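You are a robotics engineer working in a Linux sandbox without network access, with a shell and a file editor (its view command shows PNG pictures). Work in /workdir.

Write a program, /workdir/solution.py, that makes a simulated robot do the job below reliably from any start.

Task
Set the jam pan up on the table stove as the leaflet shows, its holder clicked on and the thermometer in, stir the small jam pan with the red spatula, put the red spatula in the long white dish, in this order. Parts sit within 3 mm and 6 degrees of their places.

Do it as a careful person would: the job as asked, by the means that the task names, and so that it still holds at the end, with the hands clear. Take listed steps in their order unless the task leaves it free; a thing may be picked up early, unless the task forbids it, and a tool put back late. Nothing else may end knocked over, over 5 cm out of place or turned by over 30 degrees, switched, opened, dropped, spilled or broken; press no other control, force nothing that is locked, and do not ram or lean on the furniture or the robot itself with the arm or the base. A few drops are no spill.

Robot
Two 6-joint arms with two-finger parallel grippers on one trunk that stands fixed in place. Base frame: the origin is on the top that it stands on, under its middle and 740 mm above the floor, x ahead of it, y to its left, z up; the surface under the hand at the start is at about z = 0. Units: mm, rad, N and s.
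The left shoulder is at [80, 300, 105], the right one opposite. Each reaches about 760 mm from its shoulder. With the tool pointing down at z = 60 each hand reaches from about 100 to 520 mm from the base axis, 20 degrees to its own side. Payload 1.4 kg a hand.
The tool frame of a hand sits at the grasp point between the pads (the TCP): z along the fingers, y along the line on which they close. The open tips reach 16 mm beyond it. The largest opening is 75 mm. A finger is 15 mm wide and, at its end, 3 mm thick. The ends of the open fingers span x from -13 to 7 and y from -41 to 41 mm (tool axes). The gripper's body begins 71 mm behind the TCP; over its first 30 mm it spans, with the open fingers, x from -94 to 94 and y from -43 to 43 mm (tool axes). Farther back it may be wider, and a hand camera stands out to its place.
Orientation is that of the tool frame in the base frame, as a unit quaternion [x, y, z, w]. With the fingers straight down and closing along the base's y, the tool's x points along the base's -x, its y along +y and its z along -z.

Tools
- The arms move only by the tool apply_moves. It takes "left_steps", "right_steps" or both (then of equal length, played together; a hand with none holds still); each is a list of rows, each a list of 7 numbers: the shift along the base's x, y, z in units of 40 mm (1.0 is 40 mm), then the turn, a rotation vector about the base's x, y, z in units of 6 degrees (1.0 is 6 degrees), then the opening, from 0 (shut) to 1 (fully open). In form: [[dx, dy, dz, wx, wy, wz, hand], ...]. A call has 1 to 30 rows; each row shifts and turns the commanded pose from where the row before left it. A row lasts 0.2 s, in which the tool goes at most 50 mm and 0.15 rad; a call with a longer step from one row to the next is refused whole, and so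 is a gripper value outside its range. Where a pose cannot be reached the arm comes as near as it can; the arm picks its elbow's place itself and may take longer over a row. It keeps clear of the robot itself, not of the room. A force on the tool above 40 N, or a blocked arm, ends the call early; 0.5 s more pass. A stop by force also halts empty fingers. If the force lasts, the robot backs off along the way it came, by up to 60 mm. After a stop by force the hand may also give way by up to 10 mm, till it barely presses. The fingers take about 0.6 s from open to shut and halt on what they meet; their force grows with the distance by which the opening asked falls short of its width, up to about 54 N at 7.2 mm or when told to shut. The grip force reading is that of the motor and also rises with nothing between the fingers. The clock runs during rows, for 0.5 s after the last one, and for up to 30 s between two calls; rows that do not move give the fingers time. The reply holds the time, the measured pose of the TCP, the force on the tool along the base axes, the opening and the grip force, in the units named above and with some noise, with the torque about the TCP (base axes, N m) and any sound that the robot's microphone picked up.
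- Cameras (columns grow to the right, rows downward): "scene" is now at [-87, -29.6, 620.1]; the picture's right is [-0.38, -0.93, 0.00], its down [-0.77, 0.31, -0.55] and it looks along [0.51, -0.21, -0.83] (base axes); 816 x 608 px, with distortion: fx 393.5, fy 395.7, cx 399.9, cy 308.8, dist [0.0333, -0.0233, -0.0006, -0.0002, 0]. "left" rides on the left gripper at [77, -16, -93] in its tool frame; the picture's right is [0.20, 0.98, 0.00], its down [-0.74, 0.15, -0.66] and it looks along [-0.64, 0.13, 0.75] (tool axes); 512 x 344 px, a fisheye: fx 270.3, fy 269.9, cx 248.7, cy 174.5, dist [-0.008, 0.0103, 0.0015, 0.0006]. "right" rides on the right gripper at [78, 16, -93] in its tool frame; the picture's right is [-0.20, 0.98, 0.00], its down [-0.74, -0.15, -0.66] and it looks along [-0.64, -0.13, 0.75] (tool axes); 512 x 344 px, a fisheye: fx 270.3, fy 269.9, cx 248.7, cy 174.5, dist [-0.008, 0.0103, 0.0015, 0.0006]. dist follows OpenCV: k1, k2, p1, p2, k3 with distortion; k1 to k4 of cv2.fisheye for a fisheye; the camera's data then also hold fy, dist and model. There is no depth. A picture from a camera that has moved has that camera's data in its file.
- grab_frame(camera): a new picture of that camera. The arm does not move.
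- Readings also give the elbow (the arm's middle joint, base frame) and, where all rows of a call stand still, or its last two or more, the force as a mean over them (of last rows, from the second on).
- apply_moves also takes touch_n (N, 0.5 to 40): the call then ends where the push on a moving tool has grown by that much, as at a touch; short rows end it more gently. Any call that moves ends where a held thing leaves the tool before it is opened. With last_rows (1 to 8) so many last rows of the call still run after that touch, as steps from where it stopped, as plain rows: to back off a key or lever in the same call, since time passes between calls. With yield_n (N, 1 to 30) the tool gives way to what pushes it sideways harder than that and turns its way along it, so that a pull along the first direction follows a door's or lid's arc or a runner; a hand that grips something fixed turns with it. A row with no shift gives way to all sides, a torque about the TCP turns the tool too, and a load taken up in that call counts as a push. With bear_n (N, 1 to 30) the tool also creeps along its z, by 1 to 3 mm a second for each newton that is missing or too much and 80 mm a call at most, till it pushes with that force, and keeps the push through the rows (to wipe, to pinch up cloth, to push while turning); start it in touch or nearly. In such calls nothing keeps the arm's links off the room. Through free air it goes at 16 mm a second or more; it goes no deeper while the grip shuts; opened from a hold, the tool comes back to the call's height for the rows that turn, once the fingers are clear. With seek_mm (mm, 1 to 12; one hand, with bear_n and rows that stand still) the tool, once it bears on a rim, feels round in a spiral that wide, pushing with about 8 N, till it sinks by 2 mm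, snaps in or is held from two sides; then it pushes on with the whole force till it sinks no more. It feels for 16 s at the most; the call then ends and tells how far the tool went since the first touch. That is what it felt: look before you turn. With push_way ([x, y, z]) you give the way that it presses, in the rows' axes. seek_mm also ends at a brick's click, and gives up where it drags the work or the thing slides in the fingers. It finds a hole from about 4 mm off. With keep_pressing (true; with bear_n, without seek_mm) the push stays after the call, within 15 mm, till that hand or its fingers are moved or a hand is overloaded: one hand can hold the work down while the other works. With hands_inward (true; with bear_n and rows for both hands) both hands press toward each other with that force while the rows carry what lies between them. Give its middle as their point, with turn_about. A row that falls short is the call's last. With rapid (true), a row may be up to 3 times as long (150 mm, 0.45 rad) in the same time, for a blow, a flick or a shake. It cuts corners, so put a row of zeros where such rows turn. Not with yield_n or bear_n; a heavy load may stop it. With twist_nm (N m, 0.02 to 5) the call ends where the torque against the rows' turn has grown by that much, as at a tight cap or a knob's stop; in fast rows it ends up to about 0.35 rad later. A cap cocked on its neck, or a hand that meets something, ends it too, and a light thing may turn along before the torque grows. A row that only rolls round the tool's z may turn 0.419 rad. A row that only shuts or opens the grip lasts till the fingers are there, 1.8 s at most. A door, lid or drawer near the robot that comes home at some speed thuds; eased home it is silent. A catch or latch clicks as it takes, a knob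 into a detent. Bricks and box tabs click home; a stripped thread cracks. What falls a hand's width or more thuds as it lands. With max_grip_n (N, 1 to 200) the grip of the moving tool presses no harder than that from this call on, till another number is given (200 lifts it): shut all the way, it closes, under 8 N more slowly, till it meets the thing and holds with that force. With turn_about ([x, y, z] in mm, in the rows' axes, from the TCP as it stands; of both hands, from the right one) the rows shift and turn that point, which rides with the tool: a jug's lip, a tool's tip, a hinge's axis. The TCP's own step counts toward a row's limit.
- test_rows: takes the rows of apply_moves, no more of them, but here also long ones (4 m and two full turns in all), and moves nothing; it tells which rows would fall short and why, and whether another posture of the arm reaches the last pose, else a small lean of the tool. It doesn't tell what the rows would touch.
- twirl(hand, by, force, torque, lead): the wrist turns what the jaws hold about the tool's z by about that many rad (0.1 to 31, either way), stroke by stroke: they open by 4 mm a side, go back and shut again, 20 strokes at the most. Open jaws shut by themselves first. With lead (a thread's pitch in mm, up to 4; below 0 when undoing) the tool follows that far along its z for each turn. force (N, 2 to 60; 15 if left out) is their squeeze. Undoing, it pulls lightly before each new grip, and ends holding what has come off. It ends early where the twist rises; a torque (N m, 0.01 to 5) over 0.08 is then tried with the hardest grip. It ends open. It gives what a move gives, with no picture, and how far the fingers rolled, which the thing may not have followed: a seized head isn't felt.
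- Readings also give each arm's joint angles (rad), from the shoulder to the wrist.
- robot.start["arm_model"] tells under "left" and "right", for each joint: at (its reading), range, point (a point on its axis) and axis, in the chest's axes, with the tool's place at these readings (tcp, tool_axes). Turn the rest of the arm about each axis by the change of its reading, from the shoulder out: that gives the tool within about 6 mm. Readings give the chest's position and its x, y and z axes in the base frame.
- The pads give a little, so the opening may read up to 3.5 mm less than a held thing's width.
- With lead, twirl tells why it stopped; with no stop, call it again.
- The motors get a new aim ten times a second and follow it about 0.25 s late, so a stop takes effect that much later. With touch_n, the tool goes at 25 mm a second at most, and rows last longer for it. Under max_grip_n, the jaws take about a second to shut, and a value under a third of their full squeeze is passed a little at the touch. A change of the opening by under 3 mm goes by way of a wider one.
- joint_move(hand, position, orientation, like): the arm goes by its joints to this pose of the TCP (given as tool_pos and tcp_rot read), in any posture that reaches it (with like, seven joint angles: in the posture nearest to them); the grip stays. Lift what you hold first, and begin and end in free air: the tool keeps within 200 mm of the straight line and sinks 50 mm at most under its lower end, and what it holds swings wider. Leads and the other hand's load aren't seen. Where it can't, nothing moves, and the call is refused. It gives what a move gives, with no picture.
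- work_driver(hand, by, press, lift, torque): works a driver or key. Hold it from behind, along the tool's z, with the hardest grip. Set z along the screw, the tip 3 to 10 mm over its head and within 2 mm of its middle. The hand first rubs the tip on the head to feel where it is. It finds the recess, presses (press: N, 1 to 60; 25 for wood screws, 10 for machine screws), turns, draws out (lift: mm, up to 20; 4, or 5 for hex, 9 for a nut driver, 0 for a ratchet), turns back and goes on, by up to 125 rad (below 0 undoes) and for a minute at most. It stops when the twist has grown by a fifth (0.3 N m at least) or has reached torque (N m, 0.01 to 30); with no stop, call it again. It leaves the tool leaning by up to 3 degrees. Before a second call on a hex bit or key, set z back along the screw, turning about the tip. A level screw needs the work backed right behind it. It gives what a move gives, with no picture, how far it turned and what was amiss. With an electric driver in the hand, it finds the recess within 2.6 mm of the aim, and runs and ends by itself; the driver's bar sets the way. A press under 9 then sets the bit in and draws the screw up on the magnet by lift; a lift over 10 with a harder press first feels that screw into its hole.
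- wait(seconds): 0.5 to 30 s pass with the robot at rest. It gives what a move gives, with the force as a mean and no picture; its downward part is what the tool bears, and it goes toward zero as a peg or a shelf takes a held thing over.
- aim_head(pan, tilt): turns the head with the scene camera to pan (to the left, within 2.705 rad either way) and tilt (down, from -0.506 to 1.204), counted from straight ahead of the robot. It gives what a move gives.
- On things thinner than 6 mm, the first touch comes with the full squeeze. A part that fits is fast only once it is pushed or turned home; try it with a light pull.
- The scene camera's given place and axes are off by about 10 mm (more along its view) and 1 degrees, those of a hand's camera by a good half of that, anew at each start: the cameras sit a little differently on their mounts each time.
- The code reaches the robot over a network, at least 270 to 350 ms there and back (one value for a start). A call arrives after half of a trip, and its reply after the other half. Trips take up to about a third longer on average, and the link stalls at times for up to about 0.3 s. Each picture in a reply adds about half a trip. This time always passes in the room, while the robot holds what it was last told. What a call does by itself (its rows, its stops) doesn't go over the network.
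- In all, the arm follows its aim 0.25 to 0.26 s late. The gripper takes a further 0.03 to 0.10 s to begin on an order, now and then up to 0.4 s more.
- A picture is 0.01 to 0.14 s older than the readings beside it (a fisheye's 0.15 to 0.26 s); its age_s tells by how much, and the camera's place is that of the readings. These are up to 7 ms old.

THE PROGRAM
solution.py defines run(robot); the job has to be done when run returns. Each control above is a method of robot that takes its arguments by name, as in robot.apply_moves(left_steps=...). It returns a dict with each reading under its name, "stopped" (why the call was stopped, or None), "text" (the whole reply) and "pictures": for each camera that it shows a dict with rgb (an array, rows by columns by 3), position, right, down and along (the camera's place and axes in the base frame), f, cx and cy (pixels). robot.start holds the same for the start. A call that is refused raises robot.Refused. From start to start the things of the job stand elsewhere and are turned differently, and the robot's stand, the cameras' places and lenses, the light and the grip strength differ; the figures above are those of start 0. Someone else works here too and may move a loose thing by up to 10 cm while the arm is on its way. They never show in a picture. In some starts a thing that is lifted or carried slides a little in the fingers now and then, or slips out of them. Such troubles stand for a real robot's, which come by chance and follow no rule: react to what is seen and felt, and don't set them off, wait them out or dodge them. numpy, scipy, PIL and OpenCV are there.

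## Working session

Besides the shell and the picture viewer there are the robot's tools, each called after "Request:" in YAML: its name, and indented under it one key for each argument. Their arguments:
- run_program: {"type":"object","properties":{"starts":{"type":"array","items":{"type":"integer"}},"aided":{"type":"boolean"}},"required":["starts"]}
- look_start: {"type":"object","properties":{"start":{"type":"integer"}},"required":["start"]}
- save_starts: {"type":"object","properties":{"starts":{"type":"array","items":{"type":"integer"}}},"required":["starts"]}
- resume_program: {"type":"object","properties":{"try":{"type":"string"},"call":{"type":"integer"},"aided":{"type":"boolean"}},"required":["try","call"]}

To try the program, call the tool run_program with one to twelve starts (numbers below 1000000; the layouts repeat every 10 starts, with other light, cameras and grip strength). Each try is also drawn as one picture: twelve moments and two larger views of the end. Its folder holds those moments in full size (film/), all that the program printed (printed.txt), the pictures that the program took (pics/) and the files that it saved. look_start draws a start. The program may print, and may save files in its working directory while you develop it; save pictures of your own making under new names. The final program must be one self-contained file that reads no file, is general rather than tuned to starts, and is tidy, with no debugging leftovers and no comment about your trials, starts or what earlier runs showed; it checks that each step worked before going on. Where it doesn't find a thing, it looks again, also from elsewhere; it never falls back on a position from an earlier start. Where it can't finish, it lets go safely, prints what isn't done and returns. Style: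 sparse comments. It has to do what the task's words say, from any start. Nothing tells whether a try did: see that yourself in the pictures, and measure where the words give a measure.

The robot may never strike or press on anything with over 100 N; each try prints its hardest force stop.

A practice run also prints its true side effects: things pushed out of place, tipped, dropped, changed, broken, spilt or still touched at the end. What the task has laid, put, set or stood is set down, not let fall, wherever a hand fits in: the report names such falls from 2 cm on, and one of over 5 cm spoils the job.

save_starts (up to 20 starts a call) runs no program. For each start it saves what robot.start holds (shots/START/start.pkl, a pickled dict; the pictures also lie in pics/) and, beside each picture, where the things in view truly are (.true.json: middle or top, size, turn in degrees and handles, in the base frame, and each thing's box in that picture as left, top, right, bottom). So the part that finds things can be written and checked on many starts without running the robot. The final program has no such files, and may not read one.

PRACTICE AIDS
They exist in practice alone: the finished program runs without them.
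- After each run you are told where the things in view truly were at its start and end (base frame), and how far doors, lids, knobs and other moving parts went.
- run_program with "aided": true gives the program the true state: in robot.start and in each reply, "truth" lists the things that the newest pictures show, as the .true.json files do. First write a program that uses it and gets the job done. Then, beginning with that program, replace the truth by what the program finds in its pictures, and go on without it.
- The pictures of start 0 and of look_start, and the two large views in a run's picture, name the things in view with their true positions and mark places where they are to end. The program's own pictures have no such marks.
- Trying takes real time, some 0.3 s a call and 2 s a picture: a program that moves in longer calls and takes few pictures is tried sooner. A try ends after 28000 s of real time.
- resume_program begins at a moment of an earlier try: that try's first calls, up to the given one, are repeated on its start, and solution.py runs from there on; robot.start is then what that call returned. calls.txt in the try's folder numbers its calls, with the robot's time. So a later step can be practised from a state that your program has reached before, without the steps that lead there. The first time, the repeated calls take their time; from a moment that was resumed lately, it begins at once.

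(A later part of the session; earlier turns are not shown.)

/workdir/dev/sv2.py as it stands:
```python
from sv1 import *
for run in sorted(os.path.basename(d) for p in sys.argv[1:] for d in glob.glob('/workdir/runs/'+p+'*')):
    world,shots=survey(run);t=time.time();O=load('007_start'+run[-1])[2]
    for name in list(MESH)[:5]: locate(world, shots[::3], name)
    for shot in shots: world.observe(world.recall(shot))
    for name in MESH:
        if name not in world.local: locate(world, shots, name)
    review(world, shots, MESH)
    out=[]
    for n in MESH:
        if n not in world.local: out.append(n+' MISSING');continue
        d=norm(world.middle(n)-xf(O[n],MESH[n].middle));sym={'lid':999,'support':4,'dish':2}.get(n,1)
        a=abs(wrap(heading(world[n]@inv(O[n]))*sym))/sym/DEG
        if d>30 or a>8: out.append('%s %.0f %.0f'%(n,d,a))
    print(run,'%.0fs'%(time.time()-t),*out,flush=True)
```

```bash
cd /workdir; cat src/p5_plan.py src/p6_move.py
```

```text
# Planning

class Trouble(Exception):
    """Something did not go as planned."""


class Lost(Trouble):
    """A thing has to be looked for anew."""

    def __init__(self, name, why="is not where it was"):
        super().__init__(f"the {name} {why}")
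        self.name = name


def block(x0, x1, y0, y1, z0, z1):
    def distance(P):
        d = np.maximum([x0, y0, z0] - P, P - [x1, y1, z1])
        return norm(d.clip(0), axis=-1) + np.minimum(d.max(-1), 0)
    return distance


def tube(r0, r1, z0, z1):
    section = block(r0 or -r1, r1, -999, 999, z0, z1)
    return lambda P: section(np.stack([np.hypot(P[..., 0], P[..., 1]), 0 * P[..., 1], P[..., 2]], -1))


def around(count, solid):
    return [lambda P, R=R: solid(P @ R) for R in rot(np.outer(circle(count), UP))]


SOLIDS = {
    "stove": [block(-121, 121, -121, 121, 0, PLATE), block(59, 86, -132, -120, 16, 42), tube(0, 10, 0, 65),
              block(-3, 3, -28, -22, 0, 72)],
    "crown": [tube(0, 28, 0, 16)], "lid": [tube(0, 27, 0, 16)],
    "support": [tube(81, 88, 0, 8), *around(4, block(36, 87, -3, 3, 29, 35)), *around(4, block(81, 87, -3, 3, 0, 43))],
    "pan": [tube(73, 77, 0, 75), tube(0, 75, 0, 40), *around(2, block(75, 110, -33, 33, 63, 72)),
            block(-16, 16, 76, 82, 53, 74)],
    "holder": [block(-18, 18, -14, 2, 0, 28), block(-9, 9, 2, 14, 2, 32)],
    "thermometer": [block(-14, 14, -5, 5, 0, 205)],
    "spatula": [block(-26, 26, -3, 3, 0, 75), block(-9, 9, -4, 4, 75, 250)],
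    "dish": [block(-145, 145, -45, 45, 0, DISH_FLOOR), *around(2, block(-145, 145, 41, 45, 0, 15)),
             *around(2, block(138, 145, -45, 45, 0, 15))]}

# What the things are propped up on where they lie at first.
PROPS = {"lid": [tube(0, 11, -2, 4)], "holder": [block(-21, 21, 4, 8, -14, 15)],
         "thermometer": [block(-24, 24, 6, 17, z - 2, z + 2) for z in (32, 153)],
         "spatula": [block(-24, 24, 6, 17, z - 2, z + 2) for z in (40, 185)]}


def gap_to(name, P):
    return np.min([solid(P) for solid in SOLIDS[name]], 0)


Grip = namedtuple("Grip", "grasps costs widths final opening force weight")
Places = namedtuple("Places", "poses costs sweep slant", defaults=[0.55])
BACK_OFF = shift(z=-45)
FEET = np.array([(60, 300, 40, 60), (60, -300, 40, 60)])
Pinch = namedtuple("Pinch", "spots tilts depths width aside final", defaults=[0, True])


def make_grip(name, force, weight, *kinds):
    """Tool poses on a thing. Each kind has spots (y along the closing line, z toward the upright hand),
    tilts in degrees, depths of the fingertips below the spot, the width between the fingers, how far aside they go,
    and whether it serves for fitting the thing or only for turning it over."""
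    grasps, costs, widths, final = map(np.array, zip(*[
        (spot @ turn(UP, flip) @ shift(kind.aside) @ turn(Y_AXIS, PI - tilt) @ shift(depth / 7, 0, depth - 15),
         1.5 * np.sin(tilt) ** 2 + 2 * (depth != kind.depths[0]) + rank, kind.width, kind.final)
        for rank, kind in enumerate(Pinch(*kind) for kind in kinds)
        for spot, flip, tilt, depth in product(kind.spots, circle(2), np.radians(kind.tilts), kind.depths)]))
    palm = xf_balls(grasps, np.r_[palm_balls("left"), palm_balls("right")])
    free = (gap_to(name, palm[..., :3]) - palm[..., 3]).min(1) > 4
    return Grip(grasps[free], costs[free], widths[free], final[free], min(widths.max() + 20, 75), force, weight)


ACROSS, FLAT = turn(UP, PI / 2), turn(Y_AXIS, PI / 2)
GRIPS = {name: make_grip(name, *rest) for name, *rest in (
    ("crown", 30, 2.4, (turn(UP, np.radians(range(30, 151, 15))) @ shift(z=10), [-15, 0, 15, 28], [6], 57.6)),
    ("lid", 25, 0.9, (turn(UP, circle(12)[:6]) @ shift(z=12), [0, 14, 26], [3.5], 52.8)),
    ("support", 200, 2.6, (turn(UP, circle(4)) @ shift(54, 0, 32), [-15, 0, 15, 30], [13], 5.8)),
    ("pan", 200, 6.2, (turn(UP, np.radians([-38, 38, *range(135, 226, 15)])) @ shift(0, 76, 62) @ turn(X_AXIS, -2 * DEG),
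                     [0, 10, 20, 30], [15], 3.1)),
    ("holder", 200, 0, ([shift(0, -5.5, 24) @ ACROSS], range(-20, 51, 10), [4], 35.8),
     ([shift(z=25)], [10, 20, 30], [3], 27.7, -8),
     ([shift(0, -6, 14) @ ACROSS], range(0, 360, 15), [2], 35.8, 0, False),
     (shift([-14, 14], -7, 14) @ turn(X_AXIS, PI / 2), range(-100, 101, 20), [4], 27.8, 0, False)),
    ("thermometer", 25, 0.5, (shift(z=[75, 120, 187]) @ ACROSS @ FLAT, range(0, 360, 10), [10, 3], 28.7),
     (shift(z=[120, 160, 187]) @ FLAT, range(0, 360, 10), [14], 9.5)),
    ("spatula", 200, 0.4, (shift(z=[130, 230]) @ ACROSS @ FLAT, range(0, 360, 15), [10, 3], 19.6),
     (shift(z=[130, 230]) @ FLAT, range(0, 360, 15), [14], 8.6)))}


def lifted(*heights):
    return shift(z=np.array(heights, float))


class Planner:
    """Knows what is in the way, and chooses grasps, routes and lookouts."""

    def __init__(self, world):
        self.world, self.first, self.meetings, self.variety = world, {}, {}, 0.0
        self.failures = {name: np.zeros(len(grip.grasps)) for name, grip in GRIPS.items()}
        self.unknown = np.ones(TABLE.shape[:2], np.uint8)
        self.height, self.room = np.full(TABLE.shape[:2], 115.0), [tube(0, 45, 0, 900)]

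    def cells(self, P):
        return np.clip((P[:, :2] - TABLE[0, 0]) / GRAIN, 0, np.array(TABLE.shape[:2]) - 1).astype(np.int32)

    def footprint(self, name):
        return cv2.convexHull(self.cells(xf(self.world[name], MESH[name].skin))[:, ::-1].copy())

    def map_room(self):
        """Takes all that lies away from the job's things for clutter, and what lies beyond them for walls."""
        world, spots = self.world, []
        for name in world.things():
            spots += [xf(T, MESH[name].skin) for T in (world[name], self.first.setdefault(name, world[name]))]
            if not world.holder_of(name):
                cv2.fillConvexPoly(self.unknown, self.footprint(name), 0)
        spots, dish = np.concatenate(spots), np.full(3, np.inf)
        self.unknown[TABLE[..., 0] < spots[:, 0].min() + 30] = 0
        self.height = np.clip(1.6 * (GRAIN * cv2.distanceTransform(self.unknown, cv2.DIST_L2, 3) - 25), BOARD, 115)
        if "dish" in world.local:
            dish = world.middle("dish")
            cv2.fillConvexPoly(self.height, self.footprint("dish"), 0)
        for name in world.fallen:
            floor = min(xf(world[name], MESH[name].skin)[:, 2].min() - 3, BOARD)
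            cv2.polylines(self.height, [self.footprint(name)], True, floor, 30)
        low, high, far = min(spots[:, 1].min(), -300) - 140, max(spots[:, 1].max(), 300) + 140, spots[:, 0].max()
        self.room[1:] = [lambda P: -block(-165 - 25 * self.variety, far + 100, low, high, -999, 660)(P),
                         lambda P: np.maximum(0.8 * (far - 80 - P[:, 0]) + 0.6 * P[:, 2], 155 - np.abs(P[:, 1] - dish[1]))]

    def clearance(self, balls, without=()):
        """How far sets of balls stay from the room and from the things."""
        P = balls[..., :3].reshape(-1, 3)
        gap = np.min([P[:, 2] - self.height[tuple(self.cells(P).T)]] + [solid(P) for solid in self.room], 0)
        bodies = [(name, self.world[name], SOLIDS[name]) for name in set(self.world.things()) - set(without)]
        for name, T, solids in bodies + [(name, T, PROPS.get(name, [])) for name, T in self.first.items()]:
            near = np.flatnonzero(norm(P - xf(T, MESH[name].middle), axis=1) < MESH[name].radius + 90)
            if len(near):
                Q = xf(inv(T), P[near])
                gap[near] = np.min([gap[near]] + [solid(Q) for solid in solids], 0)
        return (gap.reshape(balls.shape[:-1]) - balls[..., 3] * 1.15).min(-1)

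    def carried(self, hand):
        """Balls in the tool's frame that cover its fingers and what they hold."""
        world = self.world
        skins = [xf(inv(world[hand]) @ world[name], MESH[name].skin) for name in world.riders(hand)]
        return np.concatenate([finger_balls(world.opening[hand])] + [dots(skin) for skin in skins])

    def freedom(self, hand, other_postures=()):
        """A function that tells how far postures keep an arm and its load from everything else."""
        world, other, carried = self.world, OTHER[hand], self.carried(hand)
        neighbour = np.concatenate(world.balls(other, np.array([world.posture(other), *other_postures]), self.carried(other)))

        def gaps(q):
            balls = world.balls(hand, q, carried)
            return np.min([self.clearance(balls[:, 3:], world.riders(hand)), ball_gap(balls, neighbour) - 22,
                           ball_gap(balls[:, 13:], balls[:, :8]) - 8, ball_gap(balls[:, 13:], FEET)], 0)
        return gaps

    def within_limits(self, hand, q):
        offset = self.world.values[hand + " joints"]
        return np.clip(q, Q_LOW + offset + 0.04, Q_HIGH + offset - 0.04)

    def route(self, hand, goal):
        """Postures between which an arm can go straight to a goal; a pan stays level."""
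        world, start, gaps = self.world, self.world.posture(hand), self.freedom(hand)
        level = world.local["pan"] if "pan" in world.riders(hand) else None
        ends = np.array([start, goal])
        end_gaps, end_spots = gaps(ends), world.tool(hand, ends)[:, :3, 3]

        def risk(q):
            T = world.tool(hand, q)
            wanted = np.minimum(end_gaps - 2 + 0.25 * norm(T[:, None, :3, 3] - end_spots, axis=2), 25).min(1)
            short = wanted - gaps(q)
            if level is not None:
                short = np.maximum(short, 3 * (np.arccos((T @ level)[:, 2, 2].clip(-1, 1)) / DEG - 7))
            return np.where(short > np.maximum(0.7 * wanted, 3), np.inf, short.clip(0) / 30)

        for count in (0, 40, 150, 400):
            T = world.tool(hand, start + RANDOM.random((count + 1, 1)) * (goal - start))
            offsets = RANDOM.normal(size=(count + 1, 3)) * count ** 0.5 * [6, 6, 4] + [-20, 0, 50]
            if level is None:
                vias = world.reach(hand, pose(p=offsets) @ T)[0] + RANDOM.normal(size=(count + 1, 6)) * count / 1500
            else:
                T = T @ level
                T = pose(p=T[:, :3, 3] + offsets) @ turn(UP, heading(T) + RANDOM.normal(0, 0.2, count + 1))
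                vias = world.reach(hand, T @ inv(level))[0]
            vias = self.within_limits(hand, vias)
            nodes = np.r_[ends, vias[np.isfinite(risk(vias))][:count]]
            lengths = norm((nodes[:, None] - nodes) * [1, 1, 1, 0.6, 0.5, 0.4], axis=2) + 0.05
            costs, checked = lengths.copy(), set()
            for _ in range(20 + count):
                totals, before = dijkstra(costs, indices=1, return_predecessors=True)
                if totals[0] > lengths[0, 1] + 0.02 + count / 30:
                    break
                path = [0]
                while path[-1] != 1:
                    path.append(before[path[-1]])
                legs = set(zip(path, path[1:])) - checked
                if not legs:
                    return nodes[path[1:]]
                for i, j in legs:
                    costs[i, j] = costs[j, i] = lengths[i, j] + risk(
                        np.linspace(nodes[i], nodes[j], int(lengths[i, j] / 0.03) + 2)[1:-1]).sum()
                    checked |= {(i, j), (j, i)}
        raise Trouble(f"the {hand} arm finds no free way")

    def refuge(self, hand, other_postures=()):
        """A folded posture well clear of the things and of the other arm's coming postures."""
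        q = self.within_limits(hand, np.radians(RANDOM.normal([-15, -25, 95, 70, 90, 0], [35, 18, 18, 15, 15, 20], (250, 6))))
        gaps = self.freedom(hand, other_postures)(q)
        return q[np.argmin(norm(q - self.world.posture(hand), axis=1) - gaps.clip(None, 45) / 5)]

    def lookout(self, hand, point, across, least, room):
        """A free posture from which the hand's camera sees a point, looking square to the direction across."""
        world, other = self.world, OTHER[hand]
        q = self.within_limits(hand, RANDOM.uniform(Q_LOW, Q_HIGH, (120000, 6)) * [0.65, 1, 1, 1, 1, 1])
        cameras = world.tool(hand, q) @ world.local[hand + " camera"]
        distance, rays = norm(point - cameras[:, :3, 3], axis=1), unit(point - cameras[:, :3, 3])
        aside = norm((np.einsum("ni,nij->nj", rays, cameras[:, :3, :3]) - [0, -0.27, 0.96]) / [0.5, 0.17, 0.5], axis=1)
        costs = (distance / 100 + 0.3 * norm(q - world.posture(hand), axis=1) + 6 * (rays @ across) ** 2
                 + 4 * (rays[:, 2] + 0.6) ** 2 + aside ** 2)
        best = np.flatnonzero((aside < 1) & (distance > least) & (rays[:, 2] < 0))
        usual, margin = world.reach(hand, world.tool(hand, q[best]))
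        best = best[(margin > 0.12) & (norm(usual - q[best], axis=1) < 0.01)]
        best = best[np.argsort(costs[best])]
        gaps, screen = self.freedom(hand), world.balls(other, world.posture(other))
        for k in np.array_split(best, len(best) // 30 + 1):
            sight = dots(np.linspace(point - 60 * rays[k], cameras[k, :3, 3], 12, axis=1))
            clear = np.minimum(ball_gap(sight, screen) - 15, self.clearance(sight, [*world.riders(other), "thermometer"]))
            free = (gaps(q[k]) > room) & (clear > 5)
            if free.any():
                return q[k[free.argmax()]]
        return self.refuge(hand)

    def grasp_costs(self, hand, name, places, grasps):
        """How awkward it is to take or leave a thing at each place with each grasp."""
        world = self.world
        tools = (places.poses[:, None] @ grasps)[:, :, None]
        q, margin = world.reach(hand, np.concatenate([tools @ BACK_OFF, places.sweep @ tools], 2))
        margin = margin.min(2)
        costs, ok = np.full(margin.shape, np.inf), margin > 0.02 - 0.02 * self.variety
        ok &= np.abs(tools[:, :, 0, 2, 1]) <= places.slant
        balls = world.balls(hand, q[ok], finger_balls(GRIPS[name].opening))[:, :, 3:]
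        gap = self.clearance(balls, [name, *world.riders(name)]).min(1)
        shoulder = np.array([(80, -300 * SIDE[hand], z, 85) for z in (40, 130)])
        gap = 1.5 * self.variety + np.min([gap, ball_gap(balls[:, 0, 10:25], balls[:, 0, :5]) - 8,
                                           ball_gap(balls[:, 1], shoulder)], 0)
        costs[ok] = np.where(gap > -1, 0.12 / margin[ok].clip(0.015) + 5 / (gap.clip(-1) + 2), np.inf)
        return costs + np.reshape(places.costs, (-1, 1))

    def table_stops(self, name):
        """Free places on the boards at which a thing can be set down for a new grasp."""
        if name in LONG:
            return Places(np.zeros((0, 4, 4)), 0, lifted(0))
        pan, support, crown = (self.first[other][:3, 3] for other in ("pan", "support", "crown"))
        spots = np.array([pan, 0.75 * pan + 0.25 * support, 0.45 * pan + 0.55 * support, crown]) * [1, 1, 0]
        poses = np.array([pose(p=spot + BOARD * UP) @ spin @ rest
                          for spot, spin, rest in product(spots, turn(UP, circle(24)), rests(name)[:3])])
        skins = xf_balls(shift(z=15) @ poses, dots(MESH[name].skin))
        return Places(poses[self.clearance(skins, [name]) > 12], 5, lifted(0, 40))

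    def handovers(self, name):
        """The cost of passing a thing between each left and each right grasp, and where to do it."""
        if name not in self.meetings:
            count, grip = 400, GRIPS[name]
            poses = pose(Rotation.from_quat(RANDOM.normal(size=(count, 4))).as_matrix(),
                         RANDOM.uniform([220, -130, 180], [450, 130, 400], (count, 3))) @ pose(p=-MESH[name].middle)
            places = Places(poses[self.clearance(xf_balls(poses, dots(MESH[name].skin)), [name]) > 40], 2, lifted(0), 1)
            left, right = (np.float32(self.grasp_costs(hand, name, places, grip.grasps)) for hand in SIDE)
            bodies = [xf_balls(grip.grasps, np.r_[palm_balls(hand), finger_balls(grip.opening)[::3]]) for hand in SIDE]
            gap = np.array([ball_gap(body, bodies[1]) for body in bodies[0]])
            best = np.array([(column[:, None] + right).argmin(0) for column in left.T])
            costs = np.take_along_axis(left.T, best, 1) + np.take_along_axis(right, best, 0)
            self.meetings[name] = np.where(gap > 25, costs + 40 / gap.clip(25), np.inf), places.poses[best]
        return self.meetings[name]

    def plan(self, name, goal, afterwards=None):
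        """The next step that brings a thing to a goal: its kind, the hand, the index of its grasp or place, and the place."""
        world, grip, holder = self.world, GRIPS[name], self.world.holder_of(name)
        grasps, entry, steps = {hand: grip.grasps.copy() for hand in SIDE}, {}, {}
        held = norm((grip.grasps - inv(world.local[name])) * [1, 1, 1, 0.02], axis=(1, 2)).argmin()
        choice = grip.costs + 2 * self.failures[name] + self.variety * RANDOM.random(len(grip.costs))
        for rider in world.riders(name):
            body = xf_balls(inv(world[rider]) @ world[name] @ grip.grasps, np.r_[palm_balls("left"), finger_balls(grip.opening)])
            choice[(gap_to(rider, body[..., :3]) - body[..., 3]).min(1) < 10] = np.inf
        for hand in SIDE:
            entry[hand] = np.full(len(grip.grasps), np.inf)
            if hand == holder:
                entry[hand][held], grasps[hand][held] = 0, inv(world.local[name])
            elif not holder:
                way = norm(world.reach(hand, world[name] @ grip.grasps @ BACK_OFF)[0] - world.posture(hand), axis=1)
                here = Places(world[name][None], 0, lifted(0, 30))
                entry[hand] = self.grasp_costs(hand, name, here, grip.grasps)[0] + choice + way.clip(0, 0.5)
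            steps[hand] = {"finish": np.where(grip.final, self.grasp_costs(hand, name, goal, grasps[hand]), np.inf)}
            if afterwards:
                steps[hand]["finish"] += self.grasp_costs(hand, name, afterwards, grasps[hand]).min(0).clip(0, 15)

        def remaining(hand):
            return np.min([costs.min(0, initial=np.inf) for costs in steps[hand].values()], 0)

        if min((entry[hand] + remaining(hand)).min() for hand in SIDE) > 8:
            stops = self.table_stops(name)
            at_stop = {hand: self.grasp_costs(hand, name, stops, grasps[hand]) for hand in SIDE}
            for _ in range(4):
                onward = {hand: remaining(hand) + choice for hand in SIDE}
                from_stop = np.min([(at_stop[hand] + onward[hand]).min(1) for hand in SIDE], 0)
                for hand in SIDE:
                    steps[hand]["rest"] = at_stop[hand] + from_stop[:, None]
                    if name in LONG:
                        passing = self.handovers(name)[0]
                        steps[hand]["pass"] = (passing.T if hand == "left" else passing) + onward[OTHER[hand]][:, None]
        hand = min(SIDE, key=lambda hand: (entry[hand] + remaining(hand)).min())
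        totals = entry[hand] + remaining(hand)
        if np.isinf(totals.min()):
            raise Lost(name, "cannot be brought to its place with any grasp")
        if not holder:
            return "take", hand, totals.argmin(), None
        kind = min(steps[hand], key=lambda kind: steps[hand][kind][:, held].min(initial=np.inf))
        k = steps[hand][kind][:, held].argmin()
        if kind == "pass":
            return kind, hand, k, self.handovers(name)[1][(held, k) if hand == "left" else (k, held)]
        return kind, hand, k, (stops if kind == "rest" else goal).poses[k]


# Moving

FRICTION, FRICTION_PER_LOAD = np.radians([[0.48, 0.45, 0.52, 0.72, 0.82, 0.82], [0, 0.08, 0.08, 0.2, 0, 0]])
STIFFNESS = np.array([80, 75, 100, 9, 10, 10])
# This change of posture hardly moves the tool, so the least noise in the aim shows in it.
STRETCH = np.radians([0, 1, -2, 1, 0, 0])
EMPTY = 1.5
LEAST_STEP = np.radians([0.03, 0.04, 0.04, 0.06, 0.08, 0.15])


class Arm:
    """One arm. Its joints are soft and sticky, so each is led by learnt shares of offset, friction and load."""

    def __init__(self, robot, world, hand):
        self.robot, self.world, self.hand = robot, world, hand
        self.aim, self.jaws = fk(hand, world.q[hand]), 75.0
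        self.lead = np.tile([0.0, 1, 1], (6, 1))
        self.doubt = np.diag(6 * [0.3 * DEG, 0.3, 0.3]) ** 2
        self.bearing = 0.0

    def play(self, aims, **options):
        """Sends a row of aims; tells whether the arm took them all."""
        rows = []
        for T in aims:
            step = np.r_[(T - self.aim)[:3, 3] / 40, six(T @ inv(self.aim))[3:] / (6 * DEG)]
            parts = int(max(norm(step[:3]) / 1.24, norm(step[3:]) / 1.42)) + 1
            rows += [(step / parts).tolist() + [float(self.jaws / 75)]] * parts
            self.aim = T
        for first in range(0, len(rows), 30):
            try:
                reply = self.robot.apply_moves(**{self.hand + "_steps": rows[first:first + 30]}, **options)
            except self.robot.Refused:
                self.reset_aim()
                return False
            self.world.read(reply)
            if reply["stopped"]:
                self.adopt_pose()
                raise Trouble(f"the {self.hand} arm {reply['stopped']}")
            if "out of reach" in reply["text"]:
                self.reset_aim()
                return False
            if "leant on" in reply["text"] and not options:
                self.reset_aim()
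                raise Trouble(f"the {self.hand} arm touches something")
        return True

    def reset_aim(self):
        T = fk(self.hand, self.world.q[self.hand])
        with suppress(self.robot.Refused):
            self.world.read(self.robot.joint_move(hand=self.hand, position=T[:3, 3].tolist(),
                                                  orientation=Rotation.from_matrix(T[:3, :3]).as_quat().tolist()))
        self.adopt_pose()

    def adopt_pose(self):
        self.aim = fk(self.hand, self.world.q[self.hand])
        self.doubt += np.diag(6 * [DEG, 0, 0]) ** 2

    def resistance(self, q, way):
        """For each joint: a unit offset, and the angles lost to friction and to the force on the hand's load."""
        world, riders = self.world, self.world.riders(self.hand)
        at = xf(world.local[riders[0]], MESH[riders[0]].middle)[0] if riders else np.zeros(3)
        load = torques(self.hand, q, [(6, self.bearing, at)])
        friction = FRICTION + FRICTION_PER_LOAD * np.abs(load + torques(self.hand, q, LINK_WEIGHTS))
        return np.c_[np.ones(6), friction * way, -load / STIFFNESS]

    def follow(self, path, pace=1.0, free=True):
        """Goes through postures and comes to rest on the last; free tells that nothing is touched."""
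        world, hand = self.world, self.hand
        path = np.vstack([world.posture(hand), path])
        path = np.concatenate(np.linspace(path[:-1], path[1:], 5, axis=1))
        steps = np.diff(fk(hand, path), axis=0)
        effort = np.r_[0, np.max([norm(steps[:, :3, 3], axis=1) / 44, norm(steps[:, :3, :3], axis=(1, 2)) / 0.19,
                                  np.abs(np.diff(path, axis=0)).max(1) / 0.2], 0).cumsum()] / pace
        calls = int(effort[-1] / 22) + 1
        count = int(effort[-1] / calls + min(effort[-1], 2)) + 1
        speeds = np.minimum(np.arange(1, count + 1), np.arange(count, 0, -1)).clip(0, 3)
        for call in range(calls):
            at = (call + speeds.cumsum() / speeds.sum()) * effort[-1] / calls
            self.drive(np.array([np.interp(at, effort, column) for column in path.T]).T, free)

    def drive(self, postures, free):
        world, hand = self.world, self.hand
        before, at, way, aims = world.q[hand], world.posture(hand), np.zeros(6), []
        for q in postures:
            going = np.abs(q - at) > LEAST_STEP
            way[going], at[going] = np.sign(q - at)[going], q[going]
            motors = at - world.bend(hand, at - world.bend(hand, at)) + BACKLASH * way
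            motors = np.where(way == 0, before, motors)
            terms = self.resistance(q, way)
            aims.append(motors + np.sum(self.lead * terms, 1))
        aims = np.clip(aims + aims[-1:], Q_LOW + 0.005, Q_HIGH - 0.005)
        arrived = self.play(fk(hand, aims))
        if not arrived and np.abs(motors - world.q[hand]).max() > 0.15:
            raise Trouble(f"the {hand} arm falls short of its aim")
        if world.riders(hand) and world.opening[hand] < EMPTY:
            raise Trouble(f"the {hand} hand has lost its load")
        if free and arrived:
            self.learn(motors - world.q[hand], terms, np.abs(motors - before).max())

    def learn(self, shortfall, terms, distance):
        self.doubt += np.diag(6 * [DEG, 1, 0.3]) ** 2 * (0.03 ** 2 + 0.12 ** 2 * min(distance / 0.4, 1))
        moved = terms[:, 1] != 0
        H = (np.eye(6)[:, :, None] * terms).reshape(6, 18)[moved]
        q = self.world.q[self.hand]
        waver = STRETCH[moved] * 0.4 / max(norm((fk(self.hand, q + STRETCH) - fk(self.hand, q))[:3, 3]), 1.5)
        noise = np.eye(len(H)) * (0.07 * DEG) ** 2 + np.outer(waver, waver)
        gain = self.doubt @ H.T @ np.linalg.inv(H @ self.doubt @ H.T + noise)
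        self.lead += (gain @ shortfall[moved].clip(-2 * DEG, 2 * DEG)).reshape(6, 3)
        self.lead[:, 1:] = self.lead[:, 1:].clip(0.4, 2.5)
        self.doubt -= gain @ H @ self.doubt

    def held_back(self, T):
        """Whether something pushes the tool away from a pose."""
        offset = (self.world[self.hand] - T)[:3, 3]
        return norm(offset) > 4 and (self.world.force[self.hand] + self.bearing * UP) @ unit(offset) > 12

    def nudge(self, T):
        """Makes a small correction, with a run-up that sets the sticking joints sliding."""
        self.drive(self.world.reach(self.hand, T)[0] - np.outer([0.8, 0.8, 0.8, 0.4, 0], STRETCH), True)

    def glide(self, T, pace=0.4, free=True):
        """Goes to a true tool pose in a straight line."""
        here = self.world[self.hand]
        path, margin = self.world.reach(self.hand, here @ twist(np.linspace(0, six(inv(here) @ T), 7)[1:]))
        if margin.min() < -0.2:
            raise Trouble(f"the {self.hand} arm does not reach")
        self.follow(path, pace, free)

    def grip(self, opening, force=200):
        self.jaws = opening
        self.play(4 * [self.aim], max_grip_n=force)
```

```bash
cd /workdir/dev; pkill -f sv2.py; cat o1; cat sv3.py; cat sv1.py; timeout 560 python sv2.py 020_start42 021_start102 021_start59 024_start62 025_start72 025_start79
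```

```text
020_start40 55s
020_start41 49s
from sv1 import *
import lib
name=sys.argv[1];old=lib.agreement;ims=[]
def ag(W,shots,n,T):
    r=old(W,shots,n,T)
    if n==name and r[0]>.45:
        print('  %.2f'%r[0],xf(T,MESH[n].middle)[0].round(),xf(r[1],MESH[n].middle)[0].round(),round(heading(r[1]@inv(O[n]))/DEG),*V)
        if r[0]>.66:
            W=deepcopy(W);W.enter(n,r[1],1,1);W.recall(r[2]);ims.append(closeup(r[2],r[3].T,W.tracer(r[2],n)(r[3].T),MESH[n].middle,1.4*MESH[n].radius,300))
    V.clear();return r
V=[];om=World.measure
def me(W,s,n,w=True):
    f=om(W,s,n,w)
    if f: V.append('%s %.2f/%.2f'%(s.camera[0],merit(n,f),f.cover))
    return f
World.measure=me;lib.agreement=ag
for run in sys.argv[2:]:
    world,shots=survey(run);O=load('007_start'+run[-1])[2];print(run,xf(O[name],MESH[name].middle))
    for n in list(MESH)[:5]: locate(world, shots[::3], n)
    for shot in shots: world.observe(world.recall(shot))
    V.clear()
    for n in MESH:
        if n not in world.local and n in ('dish',name): locate(world, shots, n)
if ims: show(np.hstack(ims[:5]))
"""sv1.py run : replays the survey"""
from lib import *
import copy
def survey(run):
    L=getlog(run);W=World.__new__(World);vars(W).update(copy.deepcopy(L['obs'][0]['world']));W.fallen=set();W.clicked=False
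    shots=[W.shot(o['cam'],dict(o['pic'],rgb=cv2.imdecode(o['pic']['rgb'],1)),o['q']) for o in L['obs'][:9]]
    return W,shots
if __name__=='__main__':
  for run in sys.argv[1:]:
    W,shots=survey(run)
    W2=World.__new__(World);vars(W2).update(pickle.load(open(f'/workdir/runs/{run}/state_crown.pkl','rb'))[0])
    print({n:sixd(W2[n]).round() for n in LONG})
    ims=[]
    for s in shots:
        W2.recall(s)
        fs={n:W2.measure(s,n,False) for n in LONG}
        print(s.camera,{n:f and '%.2f/%.2f b%.2f'%(merit(n,f),f.share,f.border) for n,f in fs.items()})
        if s.camera[0]!='l':
            im=overlay(W2,s,1,list(LONG)); ims.append(np.ascontiguousarray(im[::-1,::-1] if s.fisheye else im[40:384,300:812]))
    show(np.vstack([np.hstack(ims[0::2]),np.hstack(ims[1::2])]))
020_start42 53s
021_start102 56s thermometer MISSING
021_start59 56s thermometer MISSING
024_start62 55s thermometer MISSING
025_start72 64s thermometer MISSING
025_start79 58s thermometer MISSING
```

```bash
cd /workdir/dev; timeout 560 python sv3.py thermometer 021_start102 025_start79 020_start42; cat ../src/p2_parts.py | tail -110
```

```text
021_start102 [[ 371. -686.   28.]]
  0.60 [ 370. -688.   27.] [ 371. -686.   26.] 4 r 1.15/0.46 s 1.16/0.00 s 1.14/0.00 r 0.96/0.12 l 1.26/0.00
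025_start79 [[ 373. -675.   28.]]
  0.63 [ 382. -678.   27.] [ 382. -676.   26.] 1 r 1.05/0.54 r 1.10/0.12
020_start42 [[ 371. -686.   28.]]
  0.66 [ 370. -690.   27.] [ 371. -689.   26.] 3 r 1.13/0.48 s 1.38/0.00 s 0.94/0.00 r 1.21/0.22 l 1.32/0.00
    return xf(T, piece[0]), piece[1], piece[2]


def stove_mesh():
    top = 55.8
    body = [rounded(119.2 - inset, 119.2 - inset, 6 - inset, z) for inset, z in ((0, 10), (0, 49.4), (1.5, 52.9), (5, 54.4))]
    return Mesh(loft(body, "cream"), box(-110.6, 110.6, -110.6, 110.6, 40, top, "steel"),
                placed(lathe([(88.4, 57.7), (89.3, 60.7), (88.95, 59.2)], "steel", 32), turn(UP, PI / 32)),
                lathe([(0, top), (9.4, top), (9.4, top + 6.7), (8.4, top + 9.3), (0, top + 9.3)], "steel", 24),
                placed(lathe([(0, top), (2.2, top), (2.2, 68.5), (1, 72.5), (0, 72.5)], "white", 10), shift(0, -24.9)),
                placed(lathe([(0, 0), (13, 0), (12.6, 11), (0, 11)], "black", 20),
                       shift(72.5, -120.5, 29) @ turn(X_AXIS, PI / 2)))


def crown_mesh():
    gap = np.arcsin(5.9 / 28.8)
    outer = [(5.9, -20.2), *((28.8 * np.sin(a), -28.8 * np.cos(a)) for a in np.linspace(gap, 2 * PI - gap, 37)), (-5.9, -20.2)]
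    inner = [(10.5 * np.sin(a), -10.5 * np.cos(a)) for a in np.r_[0, 0.3, np.linspace(0.62, 2 * PI - 0.62, 39), -0.3]]
    outer = [(0, -20.2), (3, -20.2), *outer, (-3, -20.2)]
    return Mesh(loft([[(*i, 0), (*o, 0), (*o, 16.2), (*i, 16.2)] for o, i in zip(outer, inner)], "brass", True))


def support_mesh():
    prong = loft([[(a, -2.9, low), (a, 2.9, low), (b, 2.9, high), (b, -2.9, high)]
                  for a, low, b, high in ((82.4, 3, 86.5, 3), (82.4, 29, 86.5, 35.4), (36.5, 29, 36.5, 35.4))], "black")
    tip = loft([slab(79.9, 86.5, -2.9, 2.9, 35.4), slab(85.2, 86.5, -2.9, 2.9, 42.9)], "black")
    return Mesh(lathe([(80.7, 0), (88.2, 0), (88.2, 7.8), (80.7, 7.8)], "black"),
                *(placed(piece, T) for T in turn(UP, circle(4)) for piece in (prong, tip)))


def pan_mesh():
    path = np.array([(72, -29.1), (99.9, -23.6), (104.1, -21.4), (105.9, -17.6)])
    path = np.r_[path, path[::-1] * [1, -1]]
    ways = unit(np.diff(path, axis=0))
    ways = unit(np.r_[ways[:1], ways[1:] + ways[:-1], ways[-1:]])
    handle = loft([[(x + 4.2 * np.cos(a) * v, y - 4.2 * np.cos(a) * u, 68.2 + 4.2 * np.sin(a)) for a in circle(10)]
                   for (x, y), (u, v) in zip(path, ways)], "purple")
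    wall = [(0, 0), (68, 0.3), (73.4, 1.8), (76, 4.2), (76.8, 7.5), (77.6, 75), (75.2, 75), (73, 10), (66, 4), (0, 4)]
    bead = [(76.3 + 1.5 * np.cos(a), 75 + 1.5 * np.sin(a)) for a in circle(8)]
    rib = lathe([(0, 53), (2.8, 54), (2.8, 73.5), (0, 74.5)], "red", 10)
    return Mesh(lathe(wall, "purple"), lathe(bead, "purple"), handle, placed(handle, turn(UP, PI)),
                *(placed(rib, shift(x, 80, 0.6)) for x in (-12.7, 12.7)))


def holder_mesh():
    half = np.array([((9.1, -14.1), (9.1, -11.3)), ((17.9, -14.1), (15, -11.3)), ((17.9, 1.7), (15, -1.4))])
    sleeve = [[(*a, 0.3), (*b, 0.3), (*b, 28.1), (*a, 28.1)] for a, b in np.r_[half, half[::-1] * [-1, 1]]]
    clip = [[(-9, *a), (9, *a), (9, *b), (-9, *b)]
            for a, b in (((2, 16.8), (2, 32.2)), ((9.4, 16.8), (13.6, 32.2)), ((12.1, 2.2), (13.6, 2.2)))]
    return Mesh(loft(sleeve, "red"), loft(clip, "red"))


def thermometer_mesh():
    blade = [slab(-w, w, -t, t, z) for w, t, z in ((8.4, 1.5, 0), (14, 3.3, 10.8), (14, 3.3, 180))]
    return Mesh(loft(blade, "steel"), box(-11.6, 11.6, -3.6, 3.6, 12, 162.5, "white"),
                box(-14.6, 14.6, -5.5, 5.5, 168.5, 205, "black"))


def spatula_mesh():
    def ovals(*sizes):
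        return [[(w * np.cos(a), t * np.sin(a), z) for a in circle(12)] for w, t, z in sizes]
    return Mesh(loft(ovals((19.4, 1, 0), (25.4, 1.5, 7), (26.4, 3, 58.4), (12.3, 5, 79.8)), "red"),
                loft(ovals((9.8, 4.3, 70), (9.8, 4.3, 243), (4.2, 3.1, 250)), "white"))


def dish_mesh():
    return Mesh(loft([rounded(141, 41, 25, 0, 7), rounded(145, 45, 29, 15, 7)], "white"))


def finger_mesh(side):
    def section(z):
        inner, outer, back = 0.0447 * (14.8 - z) - 0.08, finger_thickness(z), finger_back(z)
        return [(6.97, side * inner, z), (6.9, side * outer, z), (back + 2, side * outer * 0.6, z), (back, side * inner, z)]
    return Mesh(loft([section(z) for z in (14.8, -11.8, -53.3, -75)], "black"))


def lid_mesh():
    profile = [(0, 0), (9, 0), (9, 6.1), (25.6, 6.1), (26.6, 7.1), (26.6, 13.3), (25.6, 14.3), (0, 15.7)]
    return Mesh(lathe(profile, "black", 36))


BOARD, PLATE, DISH_FLOOR = 10.0, 55.8, 4.0
# symmetry: the turns in which a body looks the same; stand: how high it is propped up on its board;
# slack: how far its height and tilt may differ from that (mm, degrees); clarity: the score of a true fit;
# bottoms: the sides on which it can lie.
Part = namedtuple("Part", "mesh symmetry stand slack clarity bottoms", defaults=[[-UP]])
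PARTS = {
    "stove": Part(stove_mesh(), 4, 10, (0.5, 0.15), 0.32),
    "pan": Part(pan_mesh(), 2, 0, (1.5, 0.7), 0.42),
    "support": Part(support_mesh(), 4, 0, (1.5, 1), 0.48),
    "spatula": Part(spatula_mesh(), 1, 12, (4, 1.5), 0.55, [Y_AXIS]),
    "lid": Part(lid_mesh(), 36, 1.5, (2, 2), 0.72),
    "dish": Part(dish_mesh(), 2, 0, (0.5, 0.2), 0.5),
    "thermometer": Part(thermometer_mesh(), 1, 11.5, (4, 1.5), 0.4, [Y_AXIS]),
    "crown": Part(crown_mesh(), 36, 0, (1.5, 1), 0.42),
    "holder": Part(holder_mesh(), 1, 13, (4, 4), 0.37,
                   [-UP, Y_AXIS, -Y_AXIS, (0, -1, 4), (4, 3, 0), (-4, 3, 0), X_AXIS, -X_AXIS])}
LONG = ("thermometer", "spatula")
MESH = {name: part.mesh for name, part in PARTS.items()}
FINGERS = {1: finger_mesh(1), -1: finger_mesh(-1)}
PALM = Mesh(box(-80, 14, -75, 75, -130, -58, "black"))


def rests(name):
    """The poses in which a thing can lie on the plane z = 0."""
    bottoms = unit(np.array(PARTS[name].bottoms))
    T = pose(rot(unit(np.cross(UP, bottoms)) * np.arccos(-bottoms[:, 2:])))
    return shift(z=-xf(T, MESH[name].corners)[..., 2].min(1)) @ T
```

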